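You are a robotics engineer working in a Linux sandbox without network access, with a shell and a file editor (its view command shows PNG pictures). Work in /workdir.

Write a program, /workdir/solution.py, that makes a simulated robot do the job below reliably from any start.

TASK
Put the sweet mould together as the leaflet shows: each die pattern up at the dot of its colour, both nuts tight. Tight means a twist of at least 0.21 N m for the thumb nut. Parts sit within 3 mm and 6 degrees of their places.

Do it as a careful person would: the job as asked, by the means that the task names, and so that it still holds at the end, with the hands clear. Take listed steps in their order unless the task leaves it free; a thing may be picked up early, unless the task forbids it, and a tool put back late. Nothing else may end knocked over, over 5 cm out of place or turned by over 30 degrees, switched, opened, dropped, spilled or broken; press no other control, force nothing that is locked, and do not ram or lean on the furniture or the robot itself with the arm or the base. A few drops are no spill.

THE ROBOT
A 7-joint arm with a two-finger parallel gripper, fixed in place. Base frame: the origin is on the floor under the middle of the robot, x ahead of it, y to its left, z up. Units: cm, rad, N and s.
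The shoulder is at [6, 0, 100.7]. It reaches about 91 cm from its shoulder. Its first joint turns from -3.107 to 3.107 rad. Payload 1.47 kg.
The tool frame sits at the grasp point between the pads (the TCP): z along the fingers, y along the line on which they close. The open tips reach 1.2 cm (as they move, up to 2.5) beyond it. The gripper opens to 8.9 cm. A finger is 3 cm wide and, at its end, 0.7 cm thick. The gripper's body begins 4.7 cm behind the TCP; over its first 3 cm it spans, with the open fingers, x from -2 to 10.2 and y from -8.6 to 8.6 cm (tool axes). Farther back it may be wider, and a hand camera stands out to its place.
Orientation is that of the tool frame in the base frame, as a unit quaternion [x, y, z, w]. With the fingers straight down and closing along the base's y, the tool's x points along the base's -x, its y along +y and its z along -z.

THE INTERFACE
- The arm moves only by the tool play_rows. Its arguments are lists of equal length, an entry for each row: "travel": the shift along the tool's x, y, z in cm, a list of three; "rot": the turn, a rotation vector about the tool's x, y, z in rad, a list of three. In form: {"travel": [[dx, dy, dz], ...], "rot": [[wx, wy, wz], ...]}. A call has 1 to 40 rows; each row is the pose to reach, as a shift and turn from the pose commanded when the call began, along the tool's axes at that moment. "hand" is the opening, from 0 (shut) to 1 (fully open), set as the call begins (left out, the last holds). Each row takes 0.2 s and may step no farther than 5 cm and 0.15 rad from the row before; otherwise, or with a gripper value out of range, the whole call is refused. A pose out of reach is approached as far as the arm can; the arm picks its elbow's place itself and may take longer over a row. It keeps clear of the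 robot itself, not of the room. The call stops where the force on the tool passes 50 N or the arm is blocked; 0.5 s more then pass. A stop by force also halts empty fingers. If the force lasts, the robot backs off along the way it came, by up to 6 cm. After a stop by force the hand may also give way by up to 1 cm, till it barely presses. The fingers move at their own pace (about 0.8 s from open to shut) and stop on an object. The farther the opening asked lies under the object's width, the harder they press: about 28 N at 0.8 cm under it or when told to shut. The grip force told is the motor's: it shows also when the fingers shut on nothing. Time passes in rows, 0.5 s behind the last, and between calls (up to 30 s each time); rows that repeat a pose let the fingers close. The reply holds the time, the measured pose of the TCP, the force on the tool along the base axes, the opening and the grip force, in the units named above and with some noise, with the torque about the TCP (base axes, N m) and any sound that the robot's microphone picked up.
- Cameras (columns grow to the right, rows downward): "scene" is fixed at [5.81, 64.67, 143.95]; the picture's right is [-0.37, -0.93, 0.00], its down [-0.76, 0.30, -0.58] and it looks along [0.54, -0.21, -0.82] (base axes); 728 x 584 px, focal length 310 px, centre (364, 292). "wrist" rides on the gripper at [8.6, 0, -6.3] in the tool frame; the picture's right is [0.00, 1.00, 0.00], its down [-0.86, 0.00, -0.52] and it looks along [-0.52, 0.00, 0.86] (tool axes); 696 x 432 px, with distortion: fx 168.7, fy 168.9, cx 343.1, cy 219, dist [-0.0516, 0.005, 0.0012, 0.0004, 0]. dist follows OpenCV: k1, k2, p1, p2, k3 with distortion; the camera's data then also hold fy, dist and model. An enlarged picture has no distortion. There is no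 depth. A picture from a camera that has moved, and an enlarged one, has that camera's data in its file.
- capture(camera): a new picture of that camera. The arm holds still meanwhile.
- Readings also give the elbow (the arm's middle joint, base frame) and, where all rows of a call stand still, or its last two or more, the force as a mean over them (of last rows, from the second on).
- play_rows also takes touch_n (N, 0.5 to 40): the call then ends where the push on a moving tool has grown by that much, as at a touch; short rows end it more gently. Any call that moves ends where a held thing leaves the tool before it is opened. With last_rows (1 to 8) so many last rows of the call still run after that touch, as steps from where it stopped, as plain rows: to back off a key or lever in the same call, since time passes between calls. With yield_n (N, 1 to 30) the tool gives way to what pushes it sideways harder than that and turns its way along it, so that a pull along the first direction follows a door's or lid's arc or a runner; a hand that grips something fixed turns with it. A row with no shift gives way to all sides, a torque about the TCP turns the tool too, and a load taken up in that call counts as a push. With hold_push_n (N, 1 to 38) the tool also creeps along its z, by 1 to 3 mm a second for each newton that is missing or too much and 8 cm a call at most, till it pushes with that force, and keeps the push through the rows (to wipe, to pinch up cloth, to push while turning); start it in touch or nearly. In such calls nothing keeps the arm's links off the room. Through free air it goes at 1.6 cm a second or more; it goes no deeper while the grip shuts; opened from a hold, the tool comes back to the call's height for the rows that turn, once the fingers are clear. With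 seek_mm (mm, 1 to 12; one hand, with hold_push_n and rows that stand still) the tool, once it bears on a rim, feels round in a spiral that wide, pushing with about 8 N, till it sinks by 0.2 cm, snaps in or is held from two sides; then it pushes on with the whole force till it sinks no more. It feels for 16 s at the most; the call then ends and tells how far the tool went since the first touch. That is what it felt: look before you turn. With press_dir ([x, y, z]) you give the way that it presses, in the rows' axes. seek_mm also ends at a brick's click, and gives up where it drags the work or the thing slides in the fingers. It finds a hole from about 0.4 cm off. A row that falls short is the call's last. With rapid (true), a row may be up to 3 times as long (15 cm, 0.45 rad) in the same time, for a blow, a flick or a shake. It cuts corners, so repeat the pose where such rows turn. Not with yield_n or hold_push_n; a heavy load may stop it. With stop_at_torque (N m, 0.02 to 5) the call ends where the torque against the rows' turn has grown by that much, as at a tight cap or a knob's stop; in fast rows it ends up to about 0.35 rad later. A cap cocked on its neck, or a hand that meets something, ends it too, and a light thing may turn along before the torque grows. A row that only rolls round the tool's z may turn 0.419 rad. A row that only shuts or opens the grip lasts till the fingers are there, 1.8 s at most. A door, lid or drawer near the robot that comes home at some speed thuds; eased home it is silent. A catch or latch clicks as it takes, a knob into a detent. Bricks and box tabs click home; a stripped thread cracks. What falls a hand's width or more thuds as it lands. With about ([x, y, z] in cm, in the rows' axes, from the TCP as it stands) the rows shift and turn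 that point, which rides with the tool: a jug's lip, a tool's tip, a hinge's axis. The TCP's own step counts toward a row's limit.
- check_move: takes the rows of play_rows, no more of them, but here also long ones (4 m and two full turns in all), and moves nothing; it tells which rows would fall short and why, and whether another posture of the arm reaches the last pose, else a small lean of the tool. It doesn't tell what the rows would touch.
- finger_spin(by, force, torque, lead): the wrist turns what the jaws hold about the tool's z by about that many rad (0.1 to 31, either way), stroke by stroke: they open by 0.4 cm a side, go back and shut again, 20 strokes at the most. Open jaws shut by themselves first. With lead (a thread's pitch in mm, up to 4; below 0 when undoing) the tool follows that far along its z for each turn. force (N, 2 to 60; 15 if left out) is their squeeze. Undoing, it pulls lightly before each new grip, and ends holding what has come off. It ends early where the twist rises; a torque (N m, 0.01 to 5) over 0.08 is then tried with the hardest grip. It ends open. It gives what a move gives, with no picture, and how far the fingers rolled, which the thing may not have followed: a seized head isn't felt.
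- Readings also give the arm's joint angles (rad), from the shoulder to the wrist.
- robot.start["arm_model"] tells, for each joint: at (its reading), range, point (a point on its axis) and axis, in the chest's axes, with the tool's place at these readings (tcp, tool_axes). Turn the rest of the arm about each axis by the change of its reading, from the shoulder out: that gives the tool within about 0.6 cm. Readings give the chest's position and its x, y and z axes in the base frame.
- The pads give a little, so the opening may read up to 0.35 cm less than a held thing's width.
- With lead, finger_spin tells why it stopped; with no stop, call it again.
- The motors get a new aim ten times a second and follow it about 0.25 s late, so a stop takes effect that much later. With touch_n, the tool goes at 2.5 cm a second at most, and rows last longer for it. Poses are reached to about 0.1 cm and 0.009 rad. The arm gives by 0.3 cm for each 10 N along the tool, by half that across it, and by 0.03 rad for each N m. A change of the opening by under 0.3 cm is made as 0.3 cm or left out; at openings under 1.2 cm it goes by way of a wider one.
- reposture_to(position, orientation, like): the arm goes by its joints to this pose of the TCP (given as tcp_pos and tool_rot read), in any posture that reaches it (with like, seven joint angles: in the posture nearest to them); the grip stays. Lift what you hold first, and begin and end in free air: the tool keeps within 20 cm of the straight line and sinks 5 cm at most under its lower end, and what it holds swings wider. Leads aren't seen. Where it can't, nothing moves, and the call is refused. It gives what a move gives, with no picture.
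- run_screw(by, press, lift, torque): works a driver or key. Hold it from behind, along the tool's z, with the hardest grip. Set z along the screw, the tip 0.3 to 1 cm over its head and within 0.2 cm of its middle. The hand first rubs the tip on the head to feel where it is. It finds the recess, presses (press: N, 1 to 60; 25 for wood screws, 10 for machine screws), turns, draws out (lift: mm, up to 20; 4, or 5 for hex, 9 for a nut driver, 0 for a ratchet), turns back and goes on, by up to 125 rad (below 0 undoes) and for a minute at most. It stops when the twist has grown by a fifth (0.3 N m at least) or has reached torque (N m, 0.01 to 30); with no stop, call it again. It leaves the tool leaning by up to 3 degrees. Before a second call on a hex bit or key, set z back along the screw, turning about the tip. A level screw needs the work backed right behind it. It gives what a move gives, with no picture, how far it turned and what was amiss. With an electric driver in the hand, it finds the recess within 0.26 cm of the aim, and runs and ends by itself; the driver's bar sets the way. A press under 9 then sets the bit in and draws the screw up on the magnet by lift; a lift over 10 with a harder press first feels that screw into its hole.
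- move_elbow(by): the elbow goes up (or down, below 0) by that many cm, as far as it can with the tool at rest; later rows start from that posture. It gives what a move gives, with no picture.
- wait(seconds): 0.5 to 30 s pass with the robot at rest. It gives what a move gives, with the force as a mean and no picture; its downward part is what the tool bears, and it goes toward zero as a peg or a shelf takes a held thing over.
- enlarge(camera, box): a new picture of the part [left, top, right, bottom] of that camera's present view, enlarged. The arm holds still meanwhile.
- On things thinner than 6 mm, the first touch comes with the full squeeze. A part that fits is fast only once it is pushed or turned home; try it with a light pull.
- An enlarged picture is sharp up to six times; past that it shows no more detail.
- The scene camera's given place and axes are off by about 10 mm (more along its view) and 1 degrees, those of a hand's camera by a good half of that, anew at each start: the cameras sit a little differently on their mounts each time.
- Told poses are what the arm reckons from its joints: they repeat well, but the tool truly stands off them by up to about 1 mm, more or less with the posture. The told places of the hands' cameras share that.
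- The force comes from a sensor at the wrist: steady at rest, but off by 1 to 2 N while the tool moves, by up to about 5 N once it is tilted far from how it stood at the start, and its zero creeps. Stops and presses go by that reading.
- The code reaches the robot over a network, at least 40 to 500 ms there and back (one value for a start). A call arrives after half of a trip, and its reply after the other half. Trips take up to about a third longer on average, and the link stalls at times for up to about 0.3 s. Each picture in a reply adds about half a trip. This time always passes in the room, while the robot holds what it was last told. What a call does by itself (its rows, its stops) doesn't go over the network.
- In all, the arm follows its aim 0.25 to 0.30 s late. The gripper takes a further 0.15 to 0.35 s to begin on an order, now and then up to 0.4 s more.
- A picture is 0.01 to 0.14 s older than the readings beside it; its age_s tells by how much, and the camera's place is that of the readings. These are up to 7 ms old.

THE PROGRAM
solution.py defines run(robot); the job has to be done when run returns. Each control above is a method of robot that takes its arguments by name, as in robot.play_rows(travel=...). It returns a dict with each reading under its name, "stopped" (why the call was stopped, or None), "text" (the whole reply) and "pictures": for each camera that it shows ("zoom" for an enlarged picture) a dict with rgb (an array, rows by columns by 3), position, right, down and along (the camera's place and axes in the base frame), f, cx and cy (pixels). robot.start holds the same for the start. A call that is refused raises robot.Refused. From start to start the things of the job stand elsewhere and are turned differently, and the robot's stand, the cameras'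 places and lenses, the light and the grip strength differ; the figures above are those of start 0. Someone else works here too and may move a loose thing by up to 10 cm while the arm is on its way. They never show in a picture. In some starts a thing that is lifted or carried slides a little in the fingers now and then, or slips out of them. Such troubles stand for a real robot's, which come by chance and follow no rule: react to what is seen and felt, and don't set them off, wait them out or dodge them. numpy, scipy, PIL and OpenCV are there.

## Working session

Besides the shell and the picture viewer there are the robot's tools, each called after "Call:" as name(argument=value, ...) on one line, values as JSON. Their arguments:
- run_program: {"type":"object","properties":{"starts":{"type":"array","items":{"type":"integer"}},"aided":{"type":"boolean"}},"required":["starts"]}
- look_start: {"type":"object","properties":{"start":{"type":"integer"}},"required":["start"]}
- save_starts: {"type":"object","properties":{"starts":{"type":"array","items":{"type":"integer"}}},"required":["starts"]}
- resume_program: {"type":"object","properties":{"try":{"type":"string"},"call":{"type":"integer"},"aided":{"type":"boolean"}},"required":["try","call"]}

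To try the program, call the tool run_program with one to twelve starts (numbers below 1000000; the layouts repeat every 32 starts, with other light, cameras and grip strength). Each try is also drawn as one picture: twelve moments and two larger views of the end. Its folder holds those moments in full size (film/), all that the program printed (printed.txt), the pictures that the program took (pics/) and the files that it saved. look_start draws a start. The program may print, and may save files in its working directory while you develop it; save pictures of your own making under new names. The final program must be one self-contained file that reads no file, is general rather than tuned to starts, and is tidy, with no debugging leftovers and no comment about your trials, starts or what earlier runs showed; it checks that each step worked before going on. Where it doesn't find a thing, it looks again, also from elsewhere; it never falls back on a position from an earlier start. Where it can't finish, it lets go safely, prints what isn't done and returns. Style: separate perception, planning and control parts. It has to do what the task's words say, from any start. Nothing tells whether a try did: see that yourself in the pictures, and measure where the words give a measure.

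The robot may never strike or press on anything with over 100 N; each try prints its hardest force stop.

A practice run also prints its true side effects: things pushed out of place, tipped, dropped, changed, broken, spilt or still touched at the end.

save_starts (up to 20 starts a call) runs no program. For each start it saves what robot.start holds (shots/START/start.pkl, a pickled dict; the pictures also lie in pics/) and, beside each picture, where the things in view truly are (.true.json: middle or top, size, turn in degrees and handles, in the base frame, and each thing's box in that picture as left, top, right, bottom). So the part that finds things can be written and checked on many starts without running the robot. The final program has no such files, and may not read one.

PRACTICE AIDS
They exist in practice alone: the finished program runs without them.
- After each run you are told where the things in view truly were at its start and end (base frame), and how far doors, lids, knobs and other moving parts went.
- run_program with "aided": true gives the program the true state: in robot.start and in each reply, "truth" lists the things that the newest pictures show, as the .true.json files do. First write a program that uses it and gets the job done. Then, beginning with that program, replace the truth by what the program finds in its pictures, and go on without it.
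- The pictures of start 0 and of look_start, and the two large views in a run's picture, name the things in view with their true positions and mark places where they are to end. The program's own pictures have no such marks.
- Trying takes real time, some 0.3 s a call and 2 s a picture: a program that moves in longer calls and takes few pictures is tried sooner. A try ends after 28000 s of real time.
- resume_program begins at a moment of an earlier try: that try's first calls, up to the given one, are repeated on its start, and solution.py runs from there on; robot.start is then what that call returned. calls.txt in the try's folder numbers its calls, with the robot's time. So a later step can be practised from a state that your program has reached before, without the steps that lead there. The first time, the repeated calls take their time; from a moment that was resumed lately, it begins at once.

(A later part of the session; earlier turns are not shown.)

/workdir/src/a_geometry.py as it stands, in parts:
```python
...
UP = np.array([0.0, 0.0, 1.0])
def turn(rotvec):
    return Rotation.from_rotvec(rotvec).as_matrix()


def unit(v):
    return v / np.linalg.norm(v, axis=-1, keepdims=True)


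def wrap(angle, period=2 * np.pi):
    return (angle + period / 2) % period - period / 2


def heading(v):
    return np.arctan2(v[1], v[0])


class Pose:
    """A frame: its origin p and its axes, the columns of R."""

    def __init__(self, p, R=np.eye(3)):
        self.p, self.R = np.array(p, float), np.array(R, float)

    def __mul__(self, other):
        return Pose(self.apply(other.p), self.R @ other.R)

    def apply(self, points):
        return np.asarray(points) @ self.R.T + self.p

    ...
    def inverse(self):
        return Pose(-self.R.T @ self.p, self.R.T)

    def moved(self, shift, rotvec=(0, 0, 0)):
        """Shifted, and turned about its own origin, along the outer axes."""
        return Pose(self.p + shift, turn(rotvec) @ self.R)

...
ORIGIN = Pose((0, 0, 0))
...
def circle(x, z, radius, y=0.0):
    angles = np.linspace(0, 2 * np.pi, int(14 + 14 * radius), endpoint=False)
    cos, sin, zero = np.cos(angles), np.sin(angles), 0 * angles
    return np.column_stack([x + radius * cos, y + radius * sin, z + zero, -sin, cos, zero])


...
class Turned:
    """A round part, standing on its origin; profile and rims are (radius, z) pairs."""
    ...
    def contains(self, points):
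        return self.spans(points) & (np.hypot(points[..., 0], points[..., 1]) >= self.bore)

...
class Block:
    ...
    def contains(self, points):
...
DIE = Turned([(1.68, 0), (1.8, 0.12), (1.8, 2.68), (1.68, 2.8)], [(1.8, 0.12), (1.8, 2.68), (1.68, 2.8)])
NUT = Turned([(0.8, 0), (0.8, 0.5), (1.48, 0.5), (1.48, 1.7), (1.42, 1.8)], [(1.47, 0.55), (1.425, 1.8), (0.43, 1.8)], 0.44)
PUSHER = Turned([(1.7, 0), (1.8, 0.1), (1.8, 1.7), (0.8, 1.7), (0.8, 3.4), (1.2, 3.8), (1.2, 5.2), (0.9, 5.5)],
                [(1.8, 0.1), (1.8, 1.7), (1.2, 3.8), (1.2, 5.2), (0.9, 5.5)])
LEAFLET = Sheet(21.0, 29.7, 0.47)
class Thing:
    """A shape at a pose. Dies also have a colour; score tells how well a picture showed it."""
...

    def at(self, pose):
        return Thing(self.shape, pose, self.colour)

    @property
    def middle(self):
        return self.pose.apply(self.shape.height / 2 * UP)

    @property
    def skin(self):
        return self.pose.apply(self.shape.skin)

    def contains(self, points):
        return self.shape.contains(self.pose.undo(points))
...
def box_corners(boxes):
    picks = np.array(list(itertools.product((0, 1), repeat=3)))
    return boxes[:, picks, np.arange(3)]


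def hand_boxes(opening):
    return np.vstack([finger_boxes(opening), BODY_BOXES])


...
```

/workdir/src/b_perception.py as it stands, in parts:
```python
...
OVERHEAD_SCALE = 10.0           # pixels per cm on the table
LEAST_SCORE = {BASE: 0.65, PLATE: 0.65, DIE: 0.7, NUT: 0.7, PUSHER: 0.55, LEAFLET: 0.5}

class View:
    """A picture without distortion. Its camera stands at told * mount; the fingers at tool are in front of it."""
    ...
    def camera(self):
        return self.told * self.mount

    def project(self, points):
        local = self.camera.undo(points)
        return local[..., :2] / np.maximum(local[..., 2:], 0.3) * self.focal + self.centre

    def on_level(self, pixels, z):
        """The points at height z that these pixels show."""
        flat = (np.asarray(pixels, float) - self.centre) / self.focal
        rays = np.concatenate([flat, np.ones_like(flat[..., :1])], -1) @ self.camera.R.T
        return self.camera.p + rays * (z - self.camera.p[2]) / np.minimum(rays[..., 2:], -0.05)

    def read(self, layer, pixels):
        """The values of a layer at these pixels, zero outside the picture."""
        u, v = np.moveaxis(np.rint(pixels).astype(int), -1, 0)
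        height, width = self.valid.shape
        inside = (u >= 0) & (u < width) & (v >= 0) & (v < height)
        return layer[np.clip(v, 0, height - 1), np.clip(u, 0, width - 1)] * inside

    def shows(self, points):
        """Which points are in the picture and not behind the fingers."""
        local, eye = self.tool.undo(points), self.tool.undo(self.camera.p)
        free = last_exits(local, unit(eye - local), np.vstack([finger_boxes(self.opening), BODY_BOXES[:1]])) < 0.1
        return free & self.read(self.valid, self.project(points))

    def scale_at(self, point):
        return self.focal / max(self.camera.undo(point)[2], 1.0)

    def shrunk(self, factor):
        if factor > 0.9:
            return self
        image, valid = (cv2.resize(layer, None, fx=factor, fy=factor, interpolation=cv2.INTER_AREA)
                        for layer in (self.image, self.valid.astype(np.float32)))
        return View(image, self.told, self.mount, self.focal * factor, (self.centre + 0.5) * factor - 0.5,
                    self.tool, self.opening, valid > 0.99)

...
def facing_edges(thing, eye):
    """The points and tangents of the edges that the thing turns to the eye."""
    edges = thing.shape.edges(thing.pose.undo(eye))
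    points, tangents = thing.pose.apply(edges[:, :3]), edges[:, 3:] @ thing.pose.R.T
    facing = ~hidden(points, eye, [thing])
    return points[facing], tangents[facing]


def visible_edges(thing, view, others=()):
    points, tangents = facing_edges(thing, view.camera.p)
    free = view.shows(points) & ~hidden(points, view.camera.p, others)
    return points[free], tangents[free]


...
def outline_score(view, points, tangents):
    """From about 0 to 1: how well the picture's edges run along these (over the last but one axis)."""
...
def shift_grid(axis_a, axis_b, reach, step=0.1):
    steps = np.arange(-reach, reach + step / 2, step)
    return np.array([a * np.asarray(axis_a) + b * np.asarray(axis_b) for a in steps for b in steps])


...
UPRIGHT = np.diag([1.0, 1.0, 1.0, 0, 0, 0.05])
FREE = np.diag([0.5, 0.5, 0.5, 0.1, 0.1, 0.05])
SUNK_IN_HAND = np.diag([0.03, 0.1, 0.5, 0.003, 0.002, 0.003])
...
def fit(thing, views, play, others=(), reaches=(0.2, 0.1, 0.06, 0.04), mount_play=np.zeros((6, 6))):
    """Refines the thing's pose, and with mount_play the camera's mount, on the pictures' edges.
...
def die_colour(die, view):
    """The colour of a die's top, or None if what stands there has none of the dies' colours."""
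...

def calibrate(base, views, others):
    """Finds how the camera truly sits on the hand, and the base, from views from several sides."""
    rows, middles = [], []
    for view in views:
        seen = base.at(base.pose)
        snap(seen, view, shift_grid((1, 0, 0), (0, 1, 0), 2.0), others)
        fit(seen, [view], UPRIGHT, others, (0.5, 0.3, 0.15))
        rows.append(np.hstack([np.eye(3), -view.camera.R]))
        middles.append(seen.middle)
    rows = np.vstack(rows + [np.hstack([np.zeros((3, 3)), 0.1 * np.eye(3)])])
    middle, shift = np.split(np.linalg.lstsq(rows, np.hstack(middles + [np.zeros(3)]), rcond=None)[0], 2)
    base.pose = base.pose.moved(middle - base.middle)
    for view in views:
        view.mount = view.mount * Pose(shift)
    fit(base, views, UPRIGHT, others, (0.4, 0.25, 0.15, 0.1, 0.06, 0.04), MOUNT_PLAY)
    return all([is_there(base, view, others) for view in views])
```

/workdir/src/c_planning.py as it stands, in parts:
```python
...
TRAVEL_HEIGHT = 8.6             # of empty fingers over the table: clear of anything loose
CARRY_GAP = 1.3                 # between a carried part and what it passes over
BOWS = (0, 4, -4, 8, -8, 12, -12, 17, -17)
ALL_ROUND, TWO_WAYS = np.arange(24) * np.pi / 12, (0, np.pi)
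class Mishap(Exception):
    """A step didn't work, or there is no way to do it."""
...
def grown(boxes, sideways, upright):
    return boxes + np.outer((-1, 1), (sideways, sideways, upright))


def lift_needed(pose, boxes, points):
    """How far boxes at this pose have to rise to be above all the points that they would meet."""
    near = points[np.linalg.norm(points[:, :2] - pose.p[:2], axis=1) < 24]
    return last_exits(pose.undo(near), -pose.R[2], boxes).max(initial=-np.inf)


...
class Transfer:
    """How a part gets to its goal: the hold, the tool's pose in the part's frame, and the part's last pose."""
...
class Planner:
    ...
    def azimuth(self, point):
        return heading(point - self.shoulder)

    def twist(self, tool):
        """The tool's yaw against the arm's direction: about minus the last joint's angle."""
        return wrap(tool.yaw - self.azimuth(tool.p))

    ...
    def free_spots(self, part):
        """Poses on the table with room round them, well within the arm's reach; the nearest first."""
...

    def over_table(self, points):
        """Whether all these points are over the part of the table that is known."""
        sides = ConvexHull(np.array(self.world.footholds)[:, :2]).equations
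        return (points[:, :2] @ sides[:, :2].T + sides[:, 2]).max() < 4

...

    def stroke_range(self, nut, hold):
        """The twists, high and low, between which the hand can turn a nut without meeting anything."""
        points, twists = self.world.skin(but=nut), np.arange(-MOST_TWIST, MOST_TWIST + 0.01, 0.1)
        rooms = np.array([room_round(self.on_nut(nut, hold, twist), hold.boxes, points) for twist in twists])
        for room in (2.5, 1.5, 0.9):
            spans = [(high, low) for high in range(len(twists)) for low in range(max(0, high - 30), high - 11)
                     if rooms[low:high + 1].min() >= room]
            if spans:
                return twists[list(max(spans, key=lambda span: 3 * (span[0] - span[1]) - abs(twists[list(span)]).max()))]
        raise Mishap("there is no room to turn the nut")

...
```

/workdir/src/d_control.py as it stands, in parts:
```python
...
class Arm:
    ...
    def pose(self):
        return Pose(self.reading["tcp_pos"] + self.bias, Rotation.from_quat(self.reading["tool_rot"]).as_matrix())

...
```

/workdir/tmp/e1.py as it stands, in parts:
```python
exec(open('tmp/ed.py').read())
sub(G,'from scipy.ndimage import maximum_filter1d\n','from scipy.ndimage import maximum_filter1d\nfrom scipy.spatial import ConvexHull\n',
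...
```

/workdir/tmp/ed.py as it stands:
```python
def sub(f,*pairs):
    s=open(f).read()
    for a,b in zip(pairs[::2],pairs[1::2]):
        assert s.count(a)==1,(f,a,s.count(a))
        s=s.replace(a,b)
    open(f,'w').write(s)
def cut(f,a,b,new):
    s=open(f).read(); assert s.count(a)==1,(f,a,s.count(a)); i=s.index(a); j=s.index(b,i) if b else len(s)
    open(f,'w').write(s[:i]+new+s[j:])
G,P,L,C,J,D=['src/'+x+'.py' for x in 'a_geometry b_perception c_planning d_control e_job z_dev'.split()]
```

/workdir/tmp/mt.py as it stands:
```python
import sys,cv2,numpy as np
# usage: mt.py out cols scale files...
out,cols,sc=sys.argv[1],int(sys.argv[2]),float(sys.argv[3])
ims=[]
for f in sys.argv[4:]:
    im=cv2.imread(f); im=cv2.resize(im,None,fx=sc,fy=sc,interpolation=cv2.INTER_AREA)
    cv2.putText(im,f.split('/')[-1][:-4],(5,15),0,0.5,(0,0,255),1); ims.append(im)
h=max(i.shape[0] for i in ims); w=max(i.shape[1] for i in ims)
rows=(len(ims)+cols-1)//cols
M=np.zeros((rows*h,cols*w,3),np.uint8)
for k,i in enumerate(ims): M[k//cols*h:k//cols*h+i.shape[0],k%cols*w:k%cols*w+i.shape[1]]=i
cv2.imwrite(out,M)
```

Call:
run_program(starts=[10,11,12,13,14,15,33,40], aided=true)

```text
start 10: the program ran to its end; ended at 793 s after 560 calls; force stops 0; side effects: none; picture: runs/018_start10/film.png
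truly, at the start (base frame, cm): pink die middle [12.0, 65.9, 75.4], turned 109.0 degrees; green die middle [13.4, 56.5, 75.4], turned 158.0 degrees; yellow die middle [24.2, 64.6, 75.4], turned -88.0 degrees; mould plate middle [29.2, 32.6, 75.5], turned -47.0 degrees; wooden pusher middle [50.6, 25.9, 76.8], turned 177.0 degrees; wooden pusher middle [51.9, 41.3, 76.8], turned 92.0 degrees; wooden pusher middle [59.4, 14.7, 76.8], turned -42.0 degrees; thumb nut middle [40.9, 16.0, 74.9], turned 5.0 degrees; thumb nut middle [57.0, 6.3, 74.9], turned 17.0 degrees
truly, at the end (base frame, cm): yellow die middle [39.1, 40.4, 77.0], turned -105.0 degrees; mould plate middle [35.1, 44.3, 78.3], turned -45.0 degrees; wooden pusher middle [35.2, 44.4, 81.1], turned -153.0 degrees; wooden pusher middle [31.2, 48.3, 81.1], turned 107.0 degrees; wooden pusher middle [39.0, 40.4, 81.1], turned -12.0 degrees; thumb nut middle [27.7, 51.8, 80.7], turned 36.0 degrees; thumb nut middle [42.6, 36.9, 80.7], turned 32.0 degrees; mould leaflet middle [49.8, 67.3, 87.3], turned -49.0 degrees
fitting the pink die: the arm was stopped: stopped in row 7: the held thing left the tool; the commanded pose is now the measured one
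fitting the yellow die: the arm was stopped: stopped in row 10: the held thing left the tool; the commanded pose is now the measured one
Done: the mould is put together.

start 11: the program ran to its end; ended at 777 s after 551 calls; force stops 0; side effects: none; picture: runs/018_start11/film.png
truly, at the start (base frame, cm): pink die middle [6.6, 72.3, 75.4], turned -58.0 degrees; green die middle [18.9, 65.9, 75.4], turned 46.0 degrees; yellow die middle [30.3, 56.7, 75.4], turned 40.0 degrees; mould plate middle [17.7, 38.6, 75.5], turned -66.0 degrees; wooden pusher middle [30.7, 23.4, 76.8], turned 90.0 degrees; wooden pusher middle [44.8, 12.3, 76.8], turned 62.0 degrees; wooden pusher middle [47.1, 35.5, 76.8], turned -86.0 degrees; thumb nut middle [39.6, 24.4, 74.9], turned 131.0 degrees; thumb nut middle [49.9, 22.4, 74.9], turned -167.0 degrees; bamboo posy middle [67.7, -6.6, 79.1], turned 10.0 degrees
truly, at the end (base frame, cm): mould plate middle [31.6, 40.7, 78.3], turned -45.0 degrees; wooden pusher middle [31.6, 40.8, 81.1], turned 115.0 degrees; wooden pusher middle [35.5, 37.0, 81.1], turned 89.0 degrees; wooden pusher middle [27.7, 44.7, 81.1], turned -71.0 degrees; thumb nut middle [24.2, 48.2, 80.7], turned 149.0 degrees; thumb nut middle [39.0, 33.4, 80.7], turned -165.0 degrees; mould leaflet middle [46.6, 62.9, 87.3], turned -50.0 degrees
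Done: the mould is put together.

start 12: the program ran to its end; ended at 794 s after 587 calls; force stops 0; side effects: none; picture: runs/018_start12/film.png
truly, at the start (base frame, cm): pink die middle [47.8, 54.6, 75.4], turned 158.0 degrees; green die middle [60.2, 46.9, 75.4], turned 136.0 degrees; yellow die middle [61.9, 36.8, 75.4], turned -32.0 degrees; mould plate middle [48.2, 12.3, 75.5], turned 104.0 degrees; wooden pusher middle [65.2, -17.8, 76.8], turned 69.0 degrees; wooden pusher middle [49.1, -10.5, 76.8], turned -34.0 degrees; wooden pusher middle [72.7, 18.3, 76.8], turned -148.0 degrees; thumb nut middle [59.3, -3.0, 74.9], turned -33.0 degrees; thumb nut middle [56.5, -15.5, 74.9], turned 114.0 degrees
truly, at the end (base frame, cm): yellow die middle [61.2, 11.0, 77.0], turned -47.0 degrees; mould plate middle [61.2, 16.5, 78.3], turned 90.0 degrees; wooden pusher middle [61.3, 11.1, 81.1], turned 99.0 degrees; wooden pusher middle [61.2, 16.6, 81.1], turned -4.0 degrees; wooden pusher middle [61.2, 22.0, 81.1], turned -148.0 degrees; thumb nut middle [61.2, 27.0, 80.7], turned -18.0 degrees; thumb nut middle [61.2, 6.0, 80.7], turned 114.0 degrees; mould leaflet middle [88.3, 14.2, 87.3], turned -94.0 degrees
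fitting the pink die: the arm was stopped: stopped in row 11: the held thing left the tool; the commanded pose is now the measured one
fitting the green die: the arm was stopped: stopped in row 7: the held thing left the tool; the commanded pose is now the measured one
Done: the mould is put together.

start 13: the program ran to its end; ended at 289 s after 181 calls; force stops 0; side effects: none; picture: runs/018_start13/film.png
truly, at the start (base frame, cm): pink die middle [24.6, 61.8, 75.4], turned 152.0 degrees; green die middle [17.6, 55.8, 75.4], turned 146.0 degrees; yellow die middle [34.3, 62.1, 75.4], turned -70.0 degrees; mould plate middle [33.8, 37.8, 75.5], turned -47.0 degrees; wooden pusher middle [55.0, 43.6, 76.8], turned -34.0 degrees; wooden pusher middle [49.6, 26.1, 76.8], turned -27.0 degrees; wooden pusher middle [73.8, 28.6, 76.8], turned -132.0 degrees; thumb nut middle [58.9, 36.1, 74.9], turned -19.0 degrees; thumb nut middle [54.5, 8.9, 74.9], turned 169.0 degrees
truly, at the end (base frame, cm): pink die middle [38.3, 48.3, 77.0], turned 136.0 degrees; green die middle [29.8, 58.9, 75.8], turned 46.0 degrees; yellow die middle [34.3, 62.1, 75.4], turned -70.0 degrees; mould plate middle [33.8, 37.8, 75.5], turned -47.0 degrees; wooden pusher middle [55.0, 43.6, 76.8], turned -34.0 degrees; wooden pusher middle [49.6, 26.1, 76.8], turned -27.0 degrees; wooden pusher middle [73.8, 28.6, 76.8], turned -132.0 degrees; thumb nut middle [58.9, 36.1, 74.9], turned -19.0 degrees; thumb nut middle [54.5, 8.9, 74.9], turned 169.0 degrees
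fitting the green die: it can't be made out in the fingers
fitting the green die: the arm was stopped: stopped in row 1: the held thing left the tool; the commanded pose is now the measured one
fitting the green die: it can't be found
fitting the green die: it can't be found
fitting the green die: it can't be found
fitting the green die: it can't be found
Not done: fitting the green die, and the steps after it.

start 14: the program ran to its end; ended at 864 s after 547 calls; force stops 0; side effects: none; picture: runs/018_start14/film.png
truly, at the start (base frame, cm): pink die middle [2.6, 63.7, 75.4], turned -52.0 degrees; green die middle [-5.7, 64.1, 75.4], turned -124.0 degrees; yellow die middle [4.9, 69.9, 75.4], turned -19.0 degrees; mould plate middle [19.5, 42.8, 75.5], turned -37.0 degrees; wooden pusher middle [48.1, 55.4, 76.8], turned -132.0 degrees; wooden pusher middle [41.0, 22.5, 76.8], turned 108.0 degrees; wooden pusher middle [50.1, 39.7, 76.8], turned 63.0 degrees; thumb nut middle [38.5, 32.6, 74.9], turned 166.0 degrees; thumb nut middle [46.6, 18.5, 74.9], turned 173.0 degrees; mould leaflet middle [29.2, 74.8, 87.3], turned -49.0 degrees
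truly, at the end (base frame, cm): mould plate middle [24.5, 54.9, 78.3], turned -45.0 degrees; wooden pusher middle [28.4, 51.1, 81.1], turned -28.0 degrees; wooden pusher middle [24.5, 54.9, 81.1], turned 139.0 degrees; wooden pusher middle [20.7, 58.8, 81.1], turned 90.0 degrees; thumb nut middle [17.1, 62.4, 80.7], turned 180.0 degrees; thumb nut middle [32.0, 47.5, 80.7], turned 174.0 degrees; mould leaflet middle [29.2, 74.8, 87.3], turned -49.0 degrees
fitting pusher 2: the arm didn't get where it was sent
Done: the mould is put together.

start 15: the program ran to its end; ended at 745 s after 517 calls; force stops 0; side effects: none; picture: runs/018_start15/film.png
truly, at the start (base frame, cm): pink die middle [3.0, 48.5, 75.4], turned -133.0 degrees; green die middle [13.9, 45.2, 75.4], turned -55.0 degrees; yellow die middle [21.7, 53.3, 75.4], turned 108.0 degrees; mould plate middle [32.0, 25.4, 75.5], turned 141.0 degrees; wooden pusher middle [53.5, 2.5, 76.8], turned 133.0 degrees; wooden pusher middle [66.1, 19.0, 76.8], turned -128.0 degrees; wooden pusher middle [65.1, 26.3, 76.8], turned -39.0 degrees; thumb nut middle [47.4, 14.4, 74.9], turned 30.0 degrees; thumb nut middle [57.7, 17.5, 74.9], turned 31.0 degrees; mould leaflet middle [48.1, 51.9, 87.3], turned -34.0 degrees
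truly, at the end (base frame, cm): mould plate middle [35.2, 37.3, 78.3], turned 135.0 degrees; wooden pusher middle [35.1, 37.4, 81.1], turned 179.0 degrees; wooden pusher middle [39.0, 33.5, 81.1], turned -101.0 degrees; wooden pusher middle [31.3, 41.1, 81.1], turned -9.0 degrees; thumb nut middle [27.7, 44.7, 80.7], turned 60.0 degrees; thumb nut middle [42.6, 29.8, 80.7], turned 46.0 degrees; mould leaflet middle [48.1, 51.9, 87.3], turned -34.0 degrees
fitting pusher 2: it isn't where it was
Done: the mould is put together.

start 33: the program ran to its end; ended at 292 s after 177 calls; force stops 0; side effects: none; picture: runs/018_start33/film.png
truly, at the start (base frame, cm): pink die middle [3.6, 56.7, 75.4], turned 26.0 degrees; green die middle [17.8, 47.9, 75.4], turned 139.0 degrees; yellow die middle [19.1, 56.8, 75.4], turned -150.0 degrees; mould plate middle [29.9, 31.6, 75.5], turned -49.0 degrees; wooden pusher middle [43.0, 49.0, 76.8], turned 16.0 degrees; wooden pusher middle [60.2, 27.7, 76.8], turned 120.0 degrees; wooden pusher middle [49.8, 11.8, 76.8], turned 123.0 degrees; thumb nut middle [41.5, 19.5, 74.9], turned -1.0 degrees; thumb nut middle [55.0, 30.8, 74.9], turned 52.0 degrees; mould leaflet middle [57.9, 59.8, 87.3], turned -45.0 degrees
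truly, at the end (base frame, cm): pink die middle [34.8, 44.7, 77.8], turned 150.0 degrees; green die middle [17.8, 47.9, 75.4], turned 139.0 degrees; yellow die middle [19.1, 56.8, 75.4], turned -150.0 degrees; mould plate middle [29.9, 31.6, 75.5], turned -49.0 degrees; wooden pusher middle [43.0, 49.0, 76.8], turned 16.0 degrees; wooden pusher middle [60.2, 27.7, 76.8], turned 120.0 degrees; wooden pusher middle [49.8, 11.8, 76.8], turned 123.0 degrees; thumb nut middle [41.5, 19.5, 74.9], turned -1.0 degrees; thumb nut middle [55.0, 30.8, 74.9], turned 52.0 degrees
fitting the pink die: the arm was stopped: stopped in row 14: the held thing left the tool; the commanded pose is now the measured one
fitting the pink die: it can't be found
fitting the pink die: it can't be found
fitting the pink die: it can't be found
fitting the pink die: it can't be found
fitting the pink die: it can't be found
Not done: fitting the pink die, and the steps after it.

start 40: the program ran to its end; ended at 838 s after 548 calls; force stops 0; side effects: none; picture: runs/018_start40/film.png
truly, at the start (base frame, cm): pink die middle [12.7, 55.5, 75.4], turned 28.0 degrees; green die middle [20.8, 47.4, 75.4], turned -45.0 degrees; yellow die middle [27.3, 67.2, 75.4], turned 42.0 degrees; mould plate middle [34.3, 38.2, 75.5], turned -43.0 degrees; wooden pusher middle [43.5, 58.1, 76.8], turned -35.0 degrees; wooden pusher middle [56.5, 23.1, 76.8], turned -7.0 degrees; wooden pusher middle [54.2, 44.6, 76.8], turned -121.0 degrees; thumb nut middle [36.9, 25.6, 74.9], turned 90.0 degrees; thumb nut middle [47.6, 27.7, 74.9], turned 31.0 degrees
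truly, at the end (base frame, cm): yellow die middle [42.6, 44.0, 77.0], turned 27.0 degrees; mould plate middle [38.7, 47.9, 78.3], turned -45.0 degrees; wooden pusher middle [34.8, 51.7, 81.1], turned -35.0 degrees; wooden pusher middle [42.7, 44.0, 81.1], turned 23.0 degrees; wooden pusher middle [38.7, 47.9, 81.1], turned -106.0 degrees; thumb nut middle [31.3, 55.3, 80.7], turned 105.0 degrees; thumb nut middle [46.1, 40.4, 80.7], turned 31.0 degrees
fitting the green die: it isn't where it was
Done: the mould is put together.
```

```bash
cd /workdir; n=$(grep -n "made out" runs/018_start13/log.txt | head -1 | cut -d: -f1); sed -n "$((n-16)),$((n+12))p" runs/018_start13/log.txt | cut -c1-190; echo; n=$(grep -n "didn't get where" runs/018_start14/log.txt | head -1 | cut -d: -f1); sed -n "$((n-12)),$((n+5))p" runs/018_start14/log.txt | cut -c1-190; echo; grep -B6 "left the tool" runs/018_start33/log.txt | cut -c1-190; ls runs/018_start13/pics | tail -3; ls runs/018_start13/film
```

```text
  play ['feel_down', 'descend_to'] t 99.4 [17.645 55.953 79.992] F [-0.2, -0.1, -0.1] Tz -0.01 w 5.02 g 0.0 q7 1.714  []
  see d015_finds_die.jpg OK 0.86 [17.634 56.019 75.449] lean 0.000 truth-err [0.03 0.22 0.05] tilt 0
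  settle 0.07 0.05
  play ['feel_down', 'descend_to'] t 104.1 [17.587 55.98  77.902] F [-0.3, 0.3, 0.0] Tz -0.01 w 5.02 g 0.2 q7 1.719  []
  play ['set_opening', 'pick'] t 106.2 [17.597 56.02  77.982] F [0.0, 0.3, 0.1] Tz 0.0 w 3.61 g 27.6 q7 1.719  []
  see d016_finds_die.jpg OK 0.75 [17.632 56.035 75.449] lean 0.000 truth-err [0.03 0.14 0.05] tilt 0
  pick cpu 0.3 [ 0.038 -0.05   3.962]
route t 106.2 die[17.632 56.035 75.449]
  route cpu 0.3 n 22 top 8.7 bow 4.0
set_down t 115.1
line_up t 115.1
  see d017_inhand.jpg OK 0.76 [42.363 44.316 81.113] lean 0.005 truth-err [0.06 0.12 0.01] tilt 0
  inhand change [ 0.028 -0.005 -0.02 ] [ 0.001  0.002 -0.   ]
  settle 0.07 0.06 0.07 0.04
  see d018_inhand.jpg NO 0.12 [42.3   44.564 78.825] lean 0.011 truth-err [0.2  0.16 1.03] tilt 47
  inhand change [0. 0. 0.] [0. 0. 0.]
line_up MISHAP it can't be made out in the fingers
set_down MISHAP it can't be made out in the fingers
install MISHAP it can't be made out in the fingers
let_go t 120.7
route t 120.7 die[42.3   44.564 78.825]
  route cpu 0.2 n 15 top 5.3 bow 0.0
install t 127.6 die[42.25  44.446 77.049]
survey t 127.6
route t 127.6
  route cpu 0.1 None
  play ['follow', 'go_over'] t 128.8 [28.146 58.607 80.007] F [0.0, 0.2, 0.4] Tz -0.01 w 0.0 g 21.7 q7 2.026 stopped in row 1: the held thing left the tool; the commanded pose is  []
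survey MISHAP the arm was stopped: stopped in row 1: the held thing left the tool; the commanded pose is now the measured one
install MISHAP the arm was stopped: stopped in row 1: the held thing left the tool; the commanded pose is now the measured one

  play ['set_opening', 'set_down'] t 713.7 [20.79  58.791 84.174] F [0.0, 0.4, -0.9] Tz 0.0 w 3.78 g 0.1 q7 -1.173  []
  see d053_measure_pusher.jpg OK 0.75 [20.75  58.875 81.127] lean 0.000 truth-err [0.05 0.07 0.03] tilt 0
install t 714.8 pusher[24.587 54.989 81.107]
route t 714.8
  route cpu 0.1 None
transfer t 719.4 pusher[48.073 55.357 76.707]
  transfer cpu 0.8 None
transfer t 719.4 pusher[41.112 22.478 76.707]
  transfer cpu 0.0 w 2.4 open 3.8 twists 1.26 1.11 reach 30.6
pick t 719.4 pusher[41.112 22.478 76.707]
route t 719.4
  route cpu 0.1 None
pick MISHAP the arm didn't get where it was sent
install MISHAP the arm didn't get where it was sent
let_go t 724.4
install t 724.4 pusher[24.587 54.989 81.107]
survey t 724.4
route t 724.4

  play ['feel_down', 'descend_to'] t 68.2 [ 3.504 56.847 77.9  ] F [0.1, 0.0, 0.2] Tz -0.01 w 4.99 g 0.0 q7 2.065  []
  play ['set_opening', 'pick'] t 70.5 [ 3.494 56.847 77.91 ] F [0.2, 0.1, 0.5] Tz -0.01 w 3.61 g 28.0 q7 2.065  []
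  see d010_finds_die.jpg OK 0.76 [ 3.528 56.855 75.375] lean 0.000 truth-err [-0.07  0.06 -0.02] tilt 0
  pick cpu 0.4 [ 0.039 -0.035  3.925]
route t 70.5 die[ 3.528 56.855 75.375]
  route cpu 0.3 n 25 top 8.7 bow 4.0
  play ['follow', 'carry_over'] t 80.6 [34.734 44.717 86.52 ] F [0.0, 0.2, 0.0] Tz -0.01 w 0.0 g 19.7 q7 1.829 stopped in row 14: the held thing left the tool; the commanded pose is []
install MISHAP the arm was stopped: stopped in row 14: the held thing left the tool; the commanded pose is now the measured one
210_zoom.png
211_zoom.json
211_zoom.png
00_0s.png
01_18s.png
02_41s.png
03_64s.png
04_82s.png
05_102s.png
06_115s.png
07_142s.png
08_167s.png
09_206s.png
10_252s.png
11_289s.png
```

```bash
cd /workdir; python3 tmp/mt.py tmp/m.jpg 2 0.8 runs/018_start13/d017*.jpg runs/018_start13/d018*.jpg runs/018_start13/pics/208_zoom.png runs/018_start33/pics/$(ls runs/018_start33/pics | grep png | tail -12 | head -1); sed -n 75,90p runs/018_start13/calls.txt | tr '\n' ' '; grep -n "survey cpu" runs/018_start13/log.txt runs/018_start33/log.txt | cut -c1-260
```

```text
75 128.8 s play_rows 76 130.3 s play_rows 77 134.9 s play_rows 78 135.2 s enlarge 79 135.6 s enlarge 80 136.0 s enlarge 81 136.4 s enlarge 82 142.1 s play_rows 83 142.4 s enlarge 84 142.9 s enlarge 85 143.3 s enlarge 86 143.7 s enlarge 87 148.4 s play_rows 88 148.7 s enlarge 89 149.3 s enlarge 90 149.7 s enlarge runs/018_start13/log.txt:32:  survey cpu 6.1 thumb nut[59.  36.1]:0.92 plate[33.8 37.9]:0.92 yellow[34.4 62.2]:0.90 pink[24.6 61.9]:0.89 green[17.7 55.8]:0.86 thumb nut[54.6  8.9]:0.86 pusher[74.1 28.6]:0.70 pusher[49.8 26.2]:0.69 pusher[55.1 43.7]:0.68
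runs/018_start13/log.txt:112:  survey cpu 13.5 thumb nut[54.5  8.9]:0.97 plate[33.8 37.9]:0.94 thumb nut[59.  36.2]:0.91 yellow[34.3 62.2]:0.90 pusher[49.8 26.2]:0.75 pusher[73.8 28.6]:0.73 pusher[55.  43.5]:0.70
runs/018_start13/log.txt:127:  survey cpu 14.9 thumb nut[54.5  9. ]:0.97 plate[33.8 37.9]:0.93 thumb nut[59.1 36.2]:0.92 yellow[34.4 62.2]:0.90 pusher[49.8 26.2]:0.75 pusher[73.8 28.6]:0.72 pusher[55.  43.6]:0.70
runs/018_start13/log.txt:142:  survey cpu 15.1 thumb nut[54.5  9. ]:0.97 plate[33.9 37.9]:0.94 thumb nut[59.1 36.2]:0.92 yellow[34.4 62.2]:0.90 pusher[49.8 26.2]:0.74 pusher[73.8 28.6]:0.73 pusher[55.  43.7]:0.70
runs/018_start13/log.txt:157:  survey cpu 15.1 thumb nut[54.5  9. ]:0.97 plate[33.8 37.9]:0.93 thumb nut[59.1 36.2]:0.91 yellow[34.3 62.2]:0.90 pusher[49.8 26.2]:0.75 pusher[73.8 28.6]:0.73 pusher[55.  43.5]:0.70
runs/018_start33/log.txt:32:  survey cpu 6.1 yellow[19.1 56.9]:0.93 thumb nut[55.  30.9]:0.93 plate[29.9 31.7]:0.92 thumb nut[41.6 19.6]:0.90 green[17.8 48. ]:0.88 pink[ 3.6 56.8]:0.86 pusher[60.2 27.8]:0.76 pusher[43.  49.1]:0.70 pusher[49.8 11.9]:0.69
runs/018_start33/log.txt:64:  survey cpu 14.1 plate[29.9 31.7]:0.94 thumb nut[41.6 19.6]:0.94 thumb nut[55.  30.8]:0.93 yellow[19.1 56.9]:0.93 green[17.9 48. ]:0.89 pusher[43.  49.1]:0.78 pusher[60.3 27.8]:0.77 pusher[49.7 11.9]:0.70
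runs/018_start33/log.txt:79:  survey cpu 12.0 plate[29.9 31.7]:0.94 thumb nut[41.5 19.6]:0.94 yellow[19.1 56.9]:0.93 thumb nut[55.  30.9]:0.93 green[17.8 48. ]:0.89 pusher[43.  49.1]:0.79 pusher[60.3 27.8]:0.75 pusher[49.8 11.9]:0.69
runs/018_start33/log.txt:94:  survey cpu 16.3 plate[29.9 31.6]:0.94 thumb nut[41.6 19.6]:0.94 yellow[19.1 56.9]:0.93 thumb nut[55.  30.9]:0.93 green[17.7 48. ]:0.88 pusher[43.  49.1]:0.78 pusher[60.2 27.8]:0.77 pusher[49.8 11.9]:0.71
runs/018_start33/log.txt:109:  survey cpu 13.3 plate[29.9 31.6]:0.94 thumb nut[41.6 19.6]:0.94 yellow[19.1 57. ]:0.93 thumb nut[55.  30.9]:0.93 green[17.8 48. ]:0.89 pusher[60.2 27.8]:0.77 pusher[43.  49.1]:0.76 pusher[49.8 11.9]:0.70
runs/018_start33/log.txt:124:  survey cpu 13.3 plate[29.9 31.7]:0.94 yellow[19.1 56.9]:0.93 thumb nut[41.5 19.6]:0.93 thumb nut[55.  30.9]:0.92 green[17.8 48. ]:0.88 pusher[43.  49.1]:0.79 pusher[60.2 27.8]:0.76 pusher[49.8 11.9]:0.71
```

View /workdir/tmp/m.jpg

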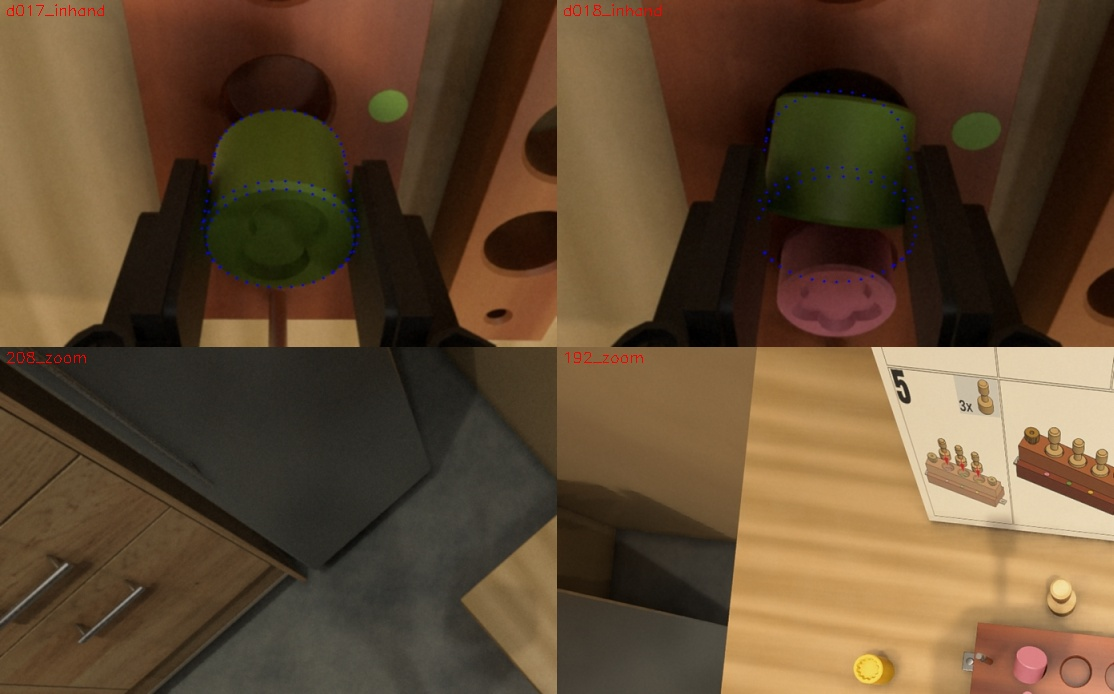

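```bash
cd /workdir; cat > tmp/e2.py <<'E'
exec(open('tmp/ed.py').read())
sub(G,'''NUT = Turned([(0.8, 0), (0.8, 0.5), (1.48, 0.5), (1.48, 1.7), (1.42, 1.8)], [(1.47, 0.55), (1.425, 1.8), (0.43, 1.8)], 0.44)
''','''NUT = Turned([(0.8, 0), (0.8, 0.5), (1.48, 0.5), (1.48, 1.7), (1.42, 1.8)],
             [(0.8, 0), (0.55, 0), (1.47, 0.55), (1.425, 1.8), (0.43, 1.8)], 0.44)
''',
'''    def at(self, pose):
        return Thing(self.shape, pose, self.colour)

''','''    def at(self, pose):
        return Thing(self.shape, pose, self.colour)

    def about(self, middle, rotation):
        """The same thing with its middle there, and turned so."""
        return self.at(Pose(middle - self.shape.height / 2 * rotation[:, 2], rotation))

    @property
    def kind(self):
        return self.shape, self.colour

''',
'''class Pose:
''','''def leaning(lean, towards):
    """The rotation that leans the z axis towards a heading."""
    return turn(towards * UP) @ turn((0, lean, 0))


class Pose:
''')
sub(P,"FREE = np.diag([0.5, 0.5, 0.5, 0.1, 0.1, 0.05])","ANY_WAY = np.diag([0.5, 0.5, 0.5, 0.2, 0.2, 0.2])",
'''def calibrate(''','''def changes(top, before, table_z):
    """An overhead view cut down to where it differs from an earlier one from the same place."""
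    spot = top.on_level(top.centre, table_z)
    shift = np.column_stack([np.eye(2), top.project(spot) - before.project(spot)])
    image, valid = (cv2.warpAffine(layer, shift, top.valid.shape) for layer in (before.image, np.float32(before.valid)))
    difference = np.linalg.norm(cv2.GaussianBlur(top.image - image, (0, 0), 1.2), axis=2)
    changed = cv2.morphologyEx(np.uint8((difference > 16) & top.valid & (valid > 0.99)), cv2.MORPH_OPEN, np.ones((4, 4)))
    changed = cv2.dilate(cv2.morphologyEx(changed, cv2.MORPH_CLOSE, np.ones((13, 13))), np.ones((9, 9)))
    return View(top.image, top.told, top.mount, top.focal, top.centre, top.tool, top.opening, (changed > 0) & top.valid)


TUMBLES = [leaning(lean, towards) for lean in np.linspace(0, np.pi, 15)
           for towards in np.linspace(0, 2 * np.pi, int(28 * np.sin(lean)) + 1, endpoint=False)]


def tumbled_guesses(part, views, spots, count):
    """The poses of a round part, turned any way with its middle at one of the spots, that suit the views best."""
    middle, guesses = spots.mean(0), []
    views = [view.shrunk(4 / view.scale_at(middle)) for view in views]
    for rotation in TUMBLES:
        edges = [facing_edges(part.about(middle, rotation), view.camera.p) for view in views]
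        scores = np.mean([outline_score(view, points[::2] + (spots - middle)[:, None], tangents[::2])
                          for view, (points, tangents) in zip(views, edges)], axis=0)
        guesses.append((scores.max(), part.about(spots[scores.argmax()], rotation)))
    return [guess for _, guess in sorted(guesses, key=lambda guess: -guess[0])[:count]]


def rate(thing, views, others):
    """Scores a thing on several views."""
    views = [view.shrunk(1.5 * OVERHEAD_SCALE / view.scale_at(thing.middle)) for view in views]
    thing.score = np.mean([outline_score(view, *visible_edges(thing, view, others)) for view in views])
    return thing.score


def find_strays(part, changed, table_z):
    """Where a round part that has fallen may be, going by a view of what has changed; the likeliest first."""
    count, labels, stats, _ = cv2.connectedComponentsWithStats(np.uint8(changed.valid))
    strays = []
    for label in 1 + np.argsort(-stats[1:, cv2.CC_STAT_AREA])[:8]:
        inner = cv2.erode(np.uint8(labels == label), np.ones((13, 13)))[::3, ::3]
        pixels = 3 * np.argwhere(inner)[:, ::-1]
        if len(pixels) > 10:
            spots = np.vstack([changed.on_level(pixels, table_z + height) for height in (1.5, 5.5)])
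            guesses = tumbled_guesses(part, [changed], spots, 6)
            for guess in guesses:
                fit(guess, [changed], ANY_WAY, (), (0.3, 0.15))
            strays.append(max(guesses, key=lambda guess: rate(guess, [changed], ())))
    return sorted((stray for stray in strays if stray.score > 0.3), key=lambda stray: -stray.score)


def relief(die, view):
    """From 0 to 1: how patterned the die's top looks, and how squarely the view faces it."""
    view = view.shrunk(2 * OVERHEAD_SCALE / view.scale_at(die.middle))
    face = die.pose.apply(np.vstack([circle(0, DIE.height, radius)[:, :3] for radius in np.arange(0.3, 1.4, 0.1)]))
    facing = unit(view.camera.p - face[0]) @ die.pose.R[:, 2] * view.shows(face).mean()
    return abs(view.read(view.field, view.project(face))).mean(), facing


def pattern_up(die, views):
    """The die, turned over if need be, so that its top is the end with the pattern."""
    ends = die, die.about(die.middle, die.pose.R @ turn((0, np.pi, 0)))
    votes = [sum((depth - LEAST_RELIEF) * max(0, facing - 0.3) for depth, facing in (relief(end, view) for view in views))
             for end in ends]
    return ends[np.argmax(votes)]


def identify(guess, views, others, table_z):
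    """How a round part lies that the first view has shown at guess; None if the other views don't bear that out."""
    first = views[0]
    pixels = first.project(guess.middle + shift_grid((1, 0, 0), (0, 1, 0), 0.25, 0.25))
    spots = np.vstack([first.on_level(pixels, table_z + height) for height in np.arange(0.6, 9.2, 0.3)])
    guesses = [guess.at(guess.pose)] + tumbled_guesses(guess, views, spots, 14)
    for other in guesses:
        fit(other, views, ANY_WAY, others, (0.3, 0.15, 0.08))
    guesses = [other for other in guesses if other.skin[:, 2].min() > table_z - 0.4
               and np.mean([thing.contains(other.skin) for thing in others], axis=1).sum() < 0.15]
    best = max(guesses, key=lambda other: rate(other, views, others), default=None)
    if best is None or best.score < LEAST_SCORE[best.shape] - 0.15:
        return None
    if best.shape is DIE:
        if die_colour(best, first) != best.colour:
            return None
        best = pattern_up(best, views[1:])
    return best.about(best.middle, np.eye(3)) if best.pose.lean < 0.08 else best


def calibrate(''',
"LEAST_SCORE = {","LEAST_RELIEF = 0.2\nLEAST_SCORE = {")

cut(L,'    def over_table(','    def stroke_range','''    def righting(self, part):
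        """A transfer that brings a tipped round part to a free spot: upright if
        the hand can lean that far, else on its side, else as it is; or None."""
        points, lean, towards = self.world.skin(but=part), part.pose.lean, heading(part.pose.R[:, 2])
        sides = towards + (np.array(TWO_WAYS) if np.sin(lean) > 0.1 else ALL_ROUND[::2])
        grips = [(yaw, *grip) for yaw in sides for grip in GIRTHS[part.shape]]
        by_ends = [(yaw + np.pi / 2, part.shape.height / 2, part.shape.height) for yaw in sides]
        picks = [pick for grip in grips for tilt in np.arange(-0.6, 0.95, 0.15) for pick in self.picks(part, *grip, tilt, points)]
        options = [(pick, lean - left) for left in (0, 0.2, 0.4, np.pi / 2, np.pi / 2 + 0.25, lean) if left <= lean for pick in picks]
        options += [(pick, 0) for grip in by_ends for pick in self.picks(part, *grip, 0, points)]
        spots = list(itertools.islice(self.free_spots(part), 0, 30, 3))
        for _, group in itertools.groupby(options, key=lambda option: option[1]):
            ranked = []
            for (cost, hold, tool), swing in group:
                hinge = tool.R[:, 1] if np.sin(lean) <= 0.1 else unit(np.cross(part.pose.R[:, 2], UP))
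                swung = part.about(part.middle, turn(swing * hinge) @ part.pose.R)
                grasp = part.pose.inverse() * tool
                end_tilt = np.arcsin((swung.pose * grasp).R[2, 0])
                if (swung.pose * grasp).R[2, 2] < 0:
                    ranked.append((cost + tilt_cost(end_tilt), hold, grasp, swung))
            for _, hold, grasp, swung in sorted(ranked, key=lambda option: option[0])[:6]:
                if goal := self.landing(swung, hold, grasp, spots, self.twist(part.pose * grasp), points):
                    return Transfer(hold, grasp, goal)
        return None

    def over_table(self, points):
        """Whether all these points are over the part of the table that is known."""
        sides = ConvexHull(np.array(self.world.footholds)[:, :2]).equations
        return (points[:, :2] @ sides[:, :2].T + sides[:, 2]).max() < 2.5

    def track(self, start, twist, goal, bows, step):
        """Poses from start, where the wrist has that twist, to goal; bowed to the left near each end."""
        swing = self.twist(goal) - twist + wrap(self.azimuth(goal.p) - self.azimuth(start.p))
        rest = Rotation.from_matrix(turn(-swing * UP) @ goal.R @ start.R.T).as_rotvec()
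        left, s = unit(np.cross(UP, goal.p - start.p) + 1e-9), np.linspace(0, 1, 60)[:, None]
        curve = start.p + s * s * (3 - 2 * s) * (goal.p - start.p) + 3 * s * (1 - s) * ((1 - s) * bows[0] + s * bows[1]) * left
        lengths = np.cumsum(np.linalg.norm(np.diff(curve, axis=0, prepend=curve[:1]), axis=1) + 1e-9)
        count = int(max(lengths[-1] / step, (abs(swing) + np.linalg.norm(rest)) / (0.05 * step))) + 1
        return [Pose([np.interp(share * lengths[-1], lengths, axis) for axis in curve.T],
                     turn(share * swing * UP) @ turn(share * rest) @ start.R) for share in np.linspace(0, 1, count + 1)]

    def route(self, start, twist, goal, opening, load=None):
        """Poses from straight above start to straight above goal, over everything in between.
        A load is kept low, and goes round things rather than over them."""
        points, step = self.world.skin(but=load), 1.5 if load else 2.8
        side, floor = step / 2 + 0.8, self.world.table_z + (0 if load else TRAVEL_HEIGHT - CARRY_GAP)
        bodies = [(ORIGIN, grown(hand_boxes(opening), side, CARRY_GAP))]
        if load:
            in_hand = start.inverse() * load.pose
            bodies.append((in_hand, grown(load.shape.box, side, CARRY_GAP)))

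        def least_height(tool):
            return tool.p[2] + max(max(lift_needed(tool * place, boxes, points),
                                       floor - (tool * place).apply(box_corners(boxes))[..., 2].min())
                                   for place, boxes in bodies)

        def exposure(track):
            """How much the load would pass over, in length times height."""
            poses = [tool * in_hand for tool in track]
            tops = [pose.p[2] + lift_needed(pose, grown(load.shape.box, 0.6, 0), points) for pose in poses]
            return step * np.maximum(np.array(tops) - floor, 0).sum()

        best = np.inf, None
        for bows in sorted(itertools.product(BOWS, BOWS), key=np.linalg.norm):
            cost = 0.15 * np.linalg.norm(bows)
            if cost >= best[0]:
                break
            track = self.track(start, twist, goal, bows, step)
            if load:
                cost += exposure(track) + 200 * (any(bows) and not self.over_table(np.array([tool.p for tool in track])))
            if cost < best[0]:
                least = np.array([least_height(tool) if load else max(least_height(tool), tool.p[2]) for tool in track])
                least = maximum_filter1d(least, 3)
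                heights = np.minimum(np.maximum.accumulate(least), np.maximum.accumulate(least[::-1])[::-1])
                poses = [tool.moved((height - tool.p[2]) * UP) for tool, height in zip(track, heights)]
                cost += heights.max() - max(heights[0], heights[-1])
                if cost < best[0] and min(map(self.reach_left, poses)) > 0:
                    best = cost, poses
        if best[1] is None:
            raise Mishap("there is no free way for the hand")
        return best[1]

''')
sub(L,"BOWS = (0, 4, -4, 8, -8, 12, -12, 17, -17)","BOWS = (0, 8, -8, 16, -16, 25, -25)")
E
echo
```

```text
(no output)
```

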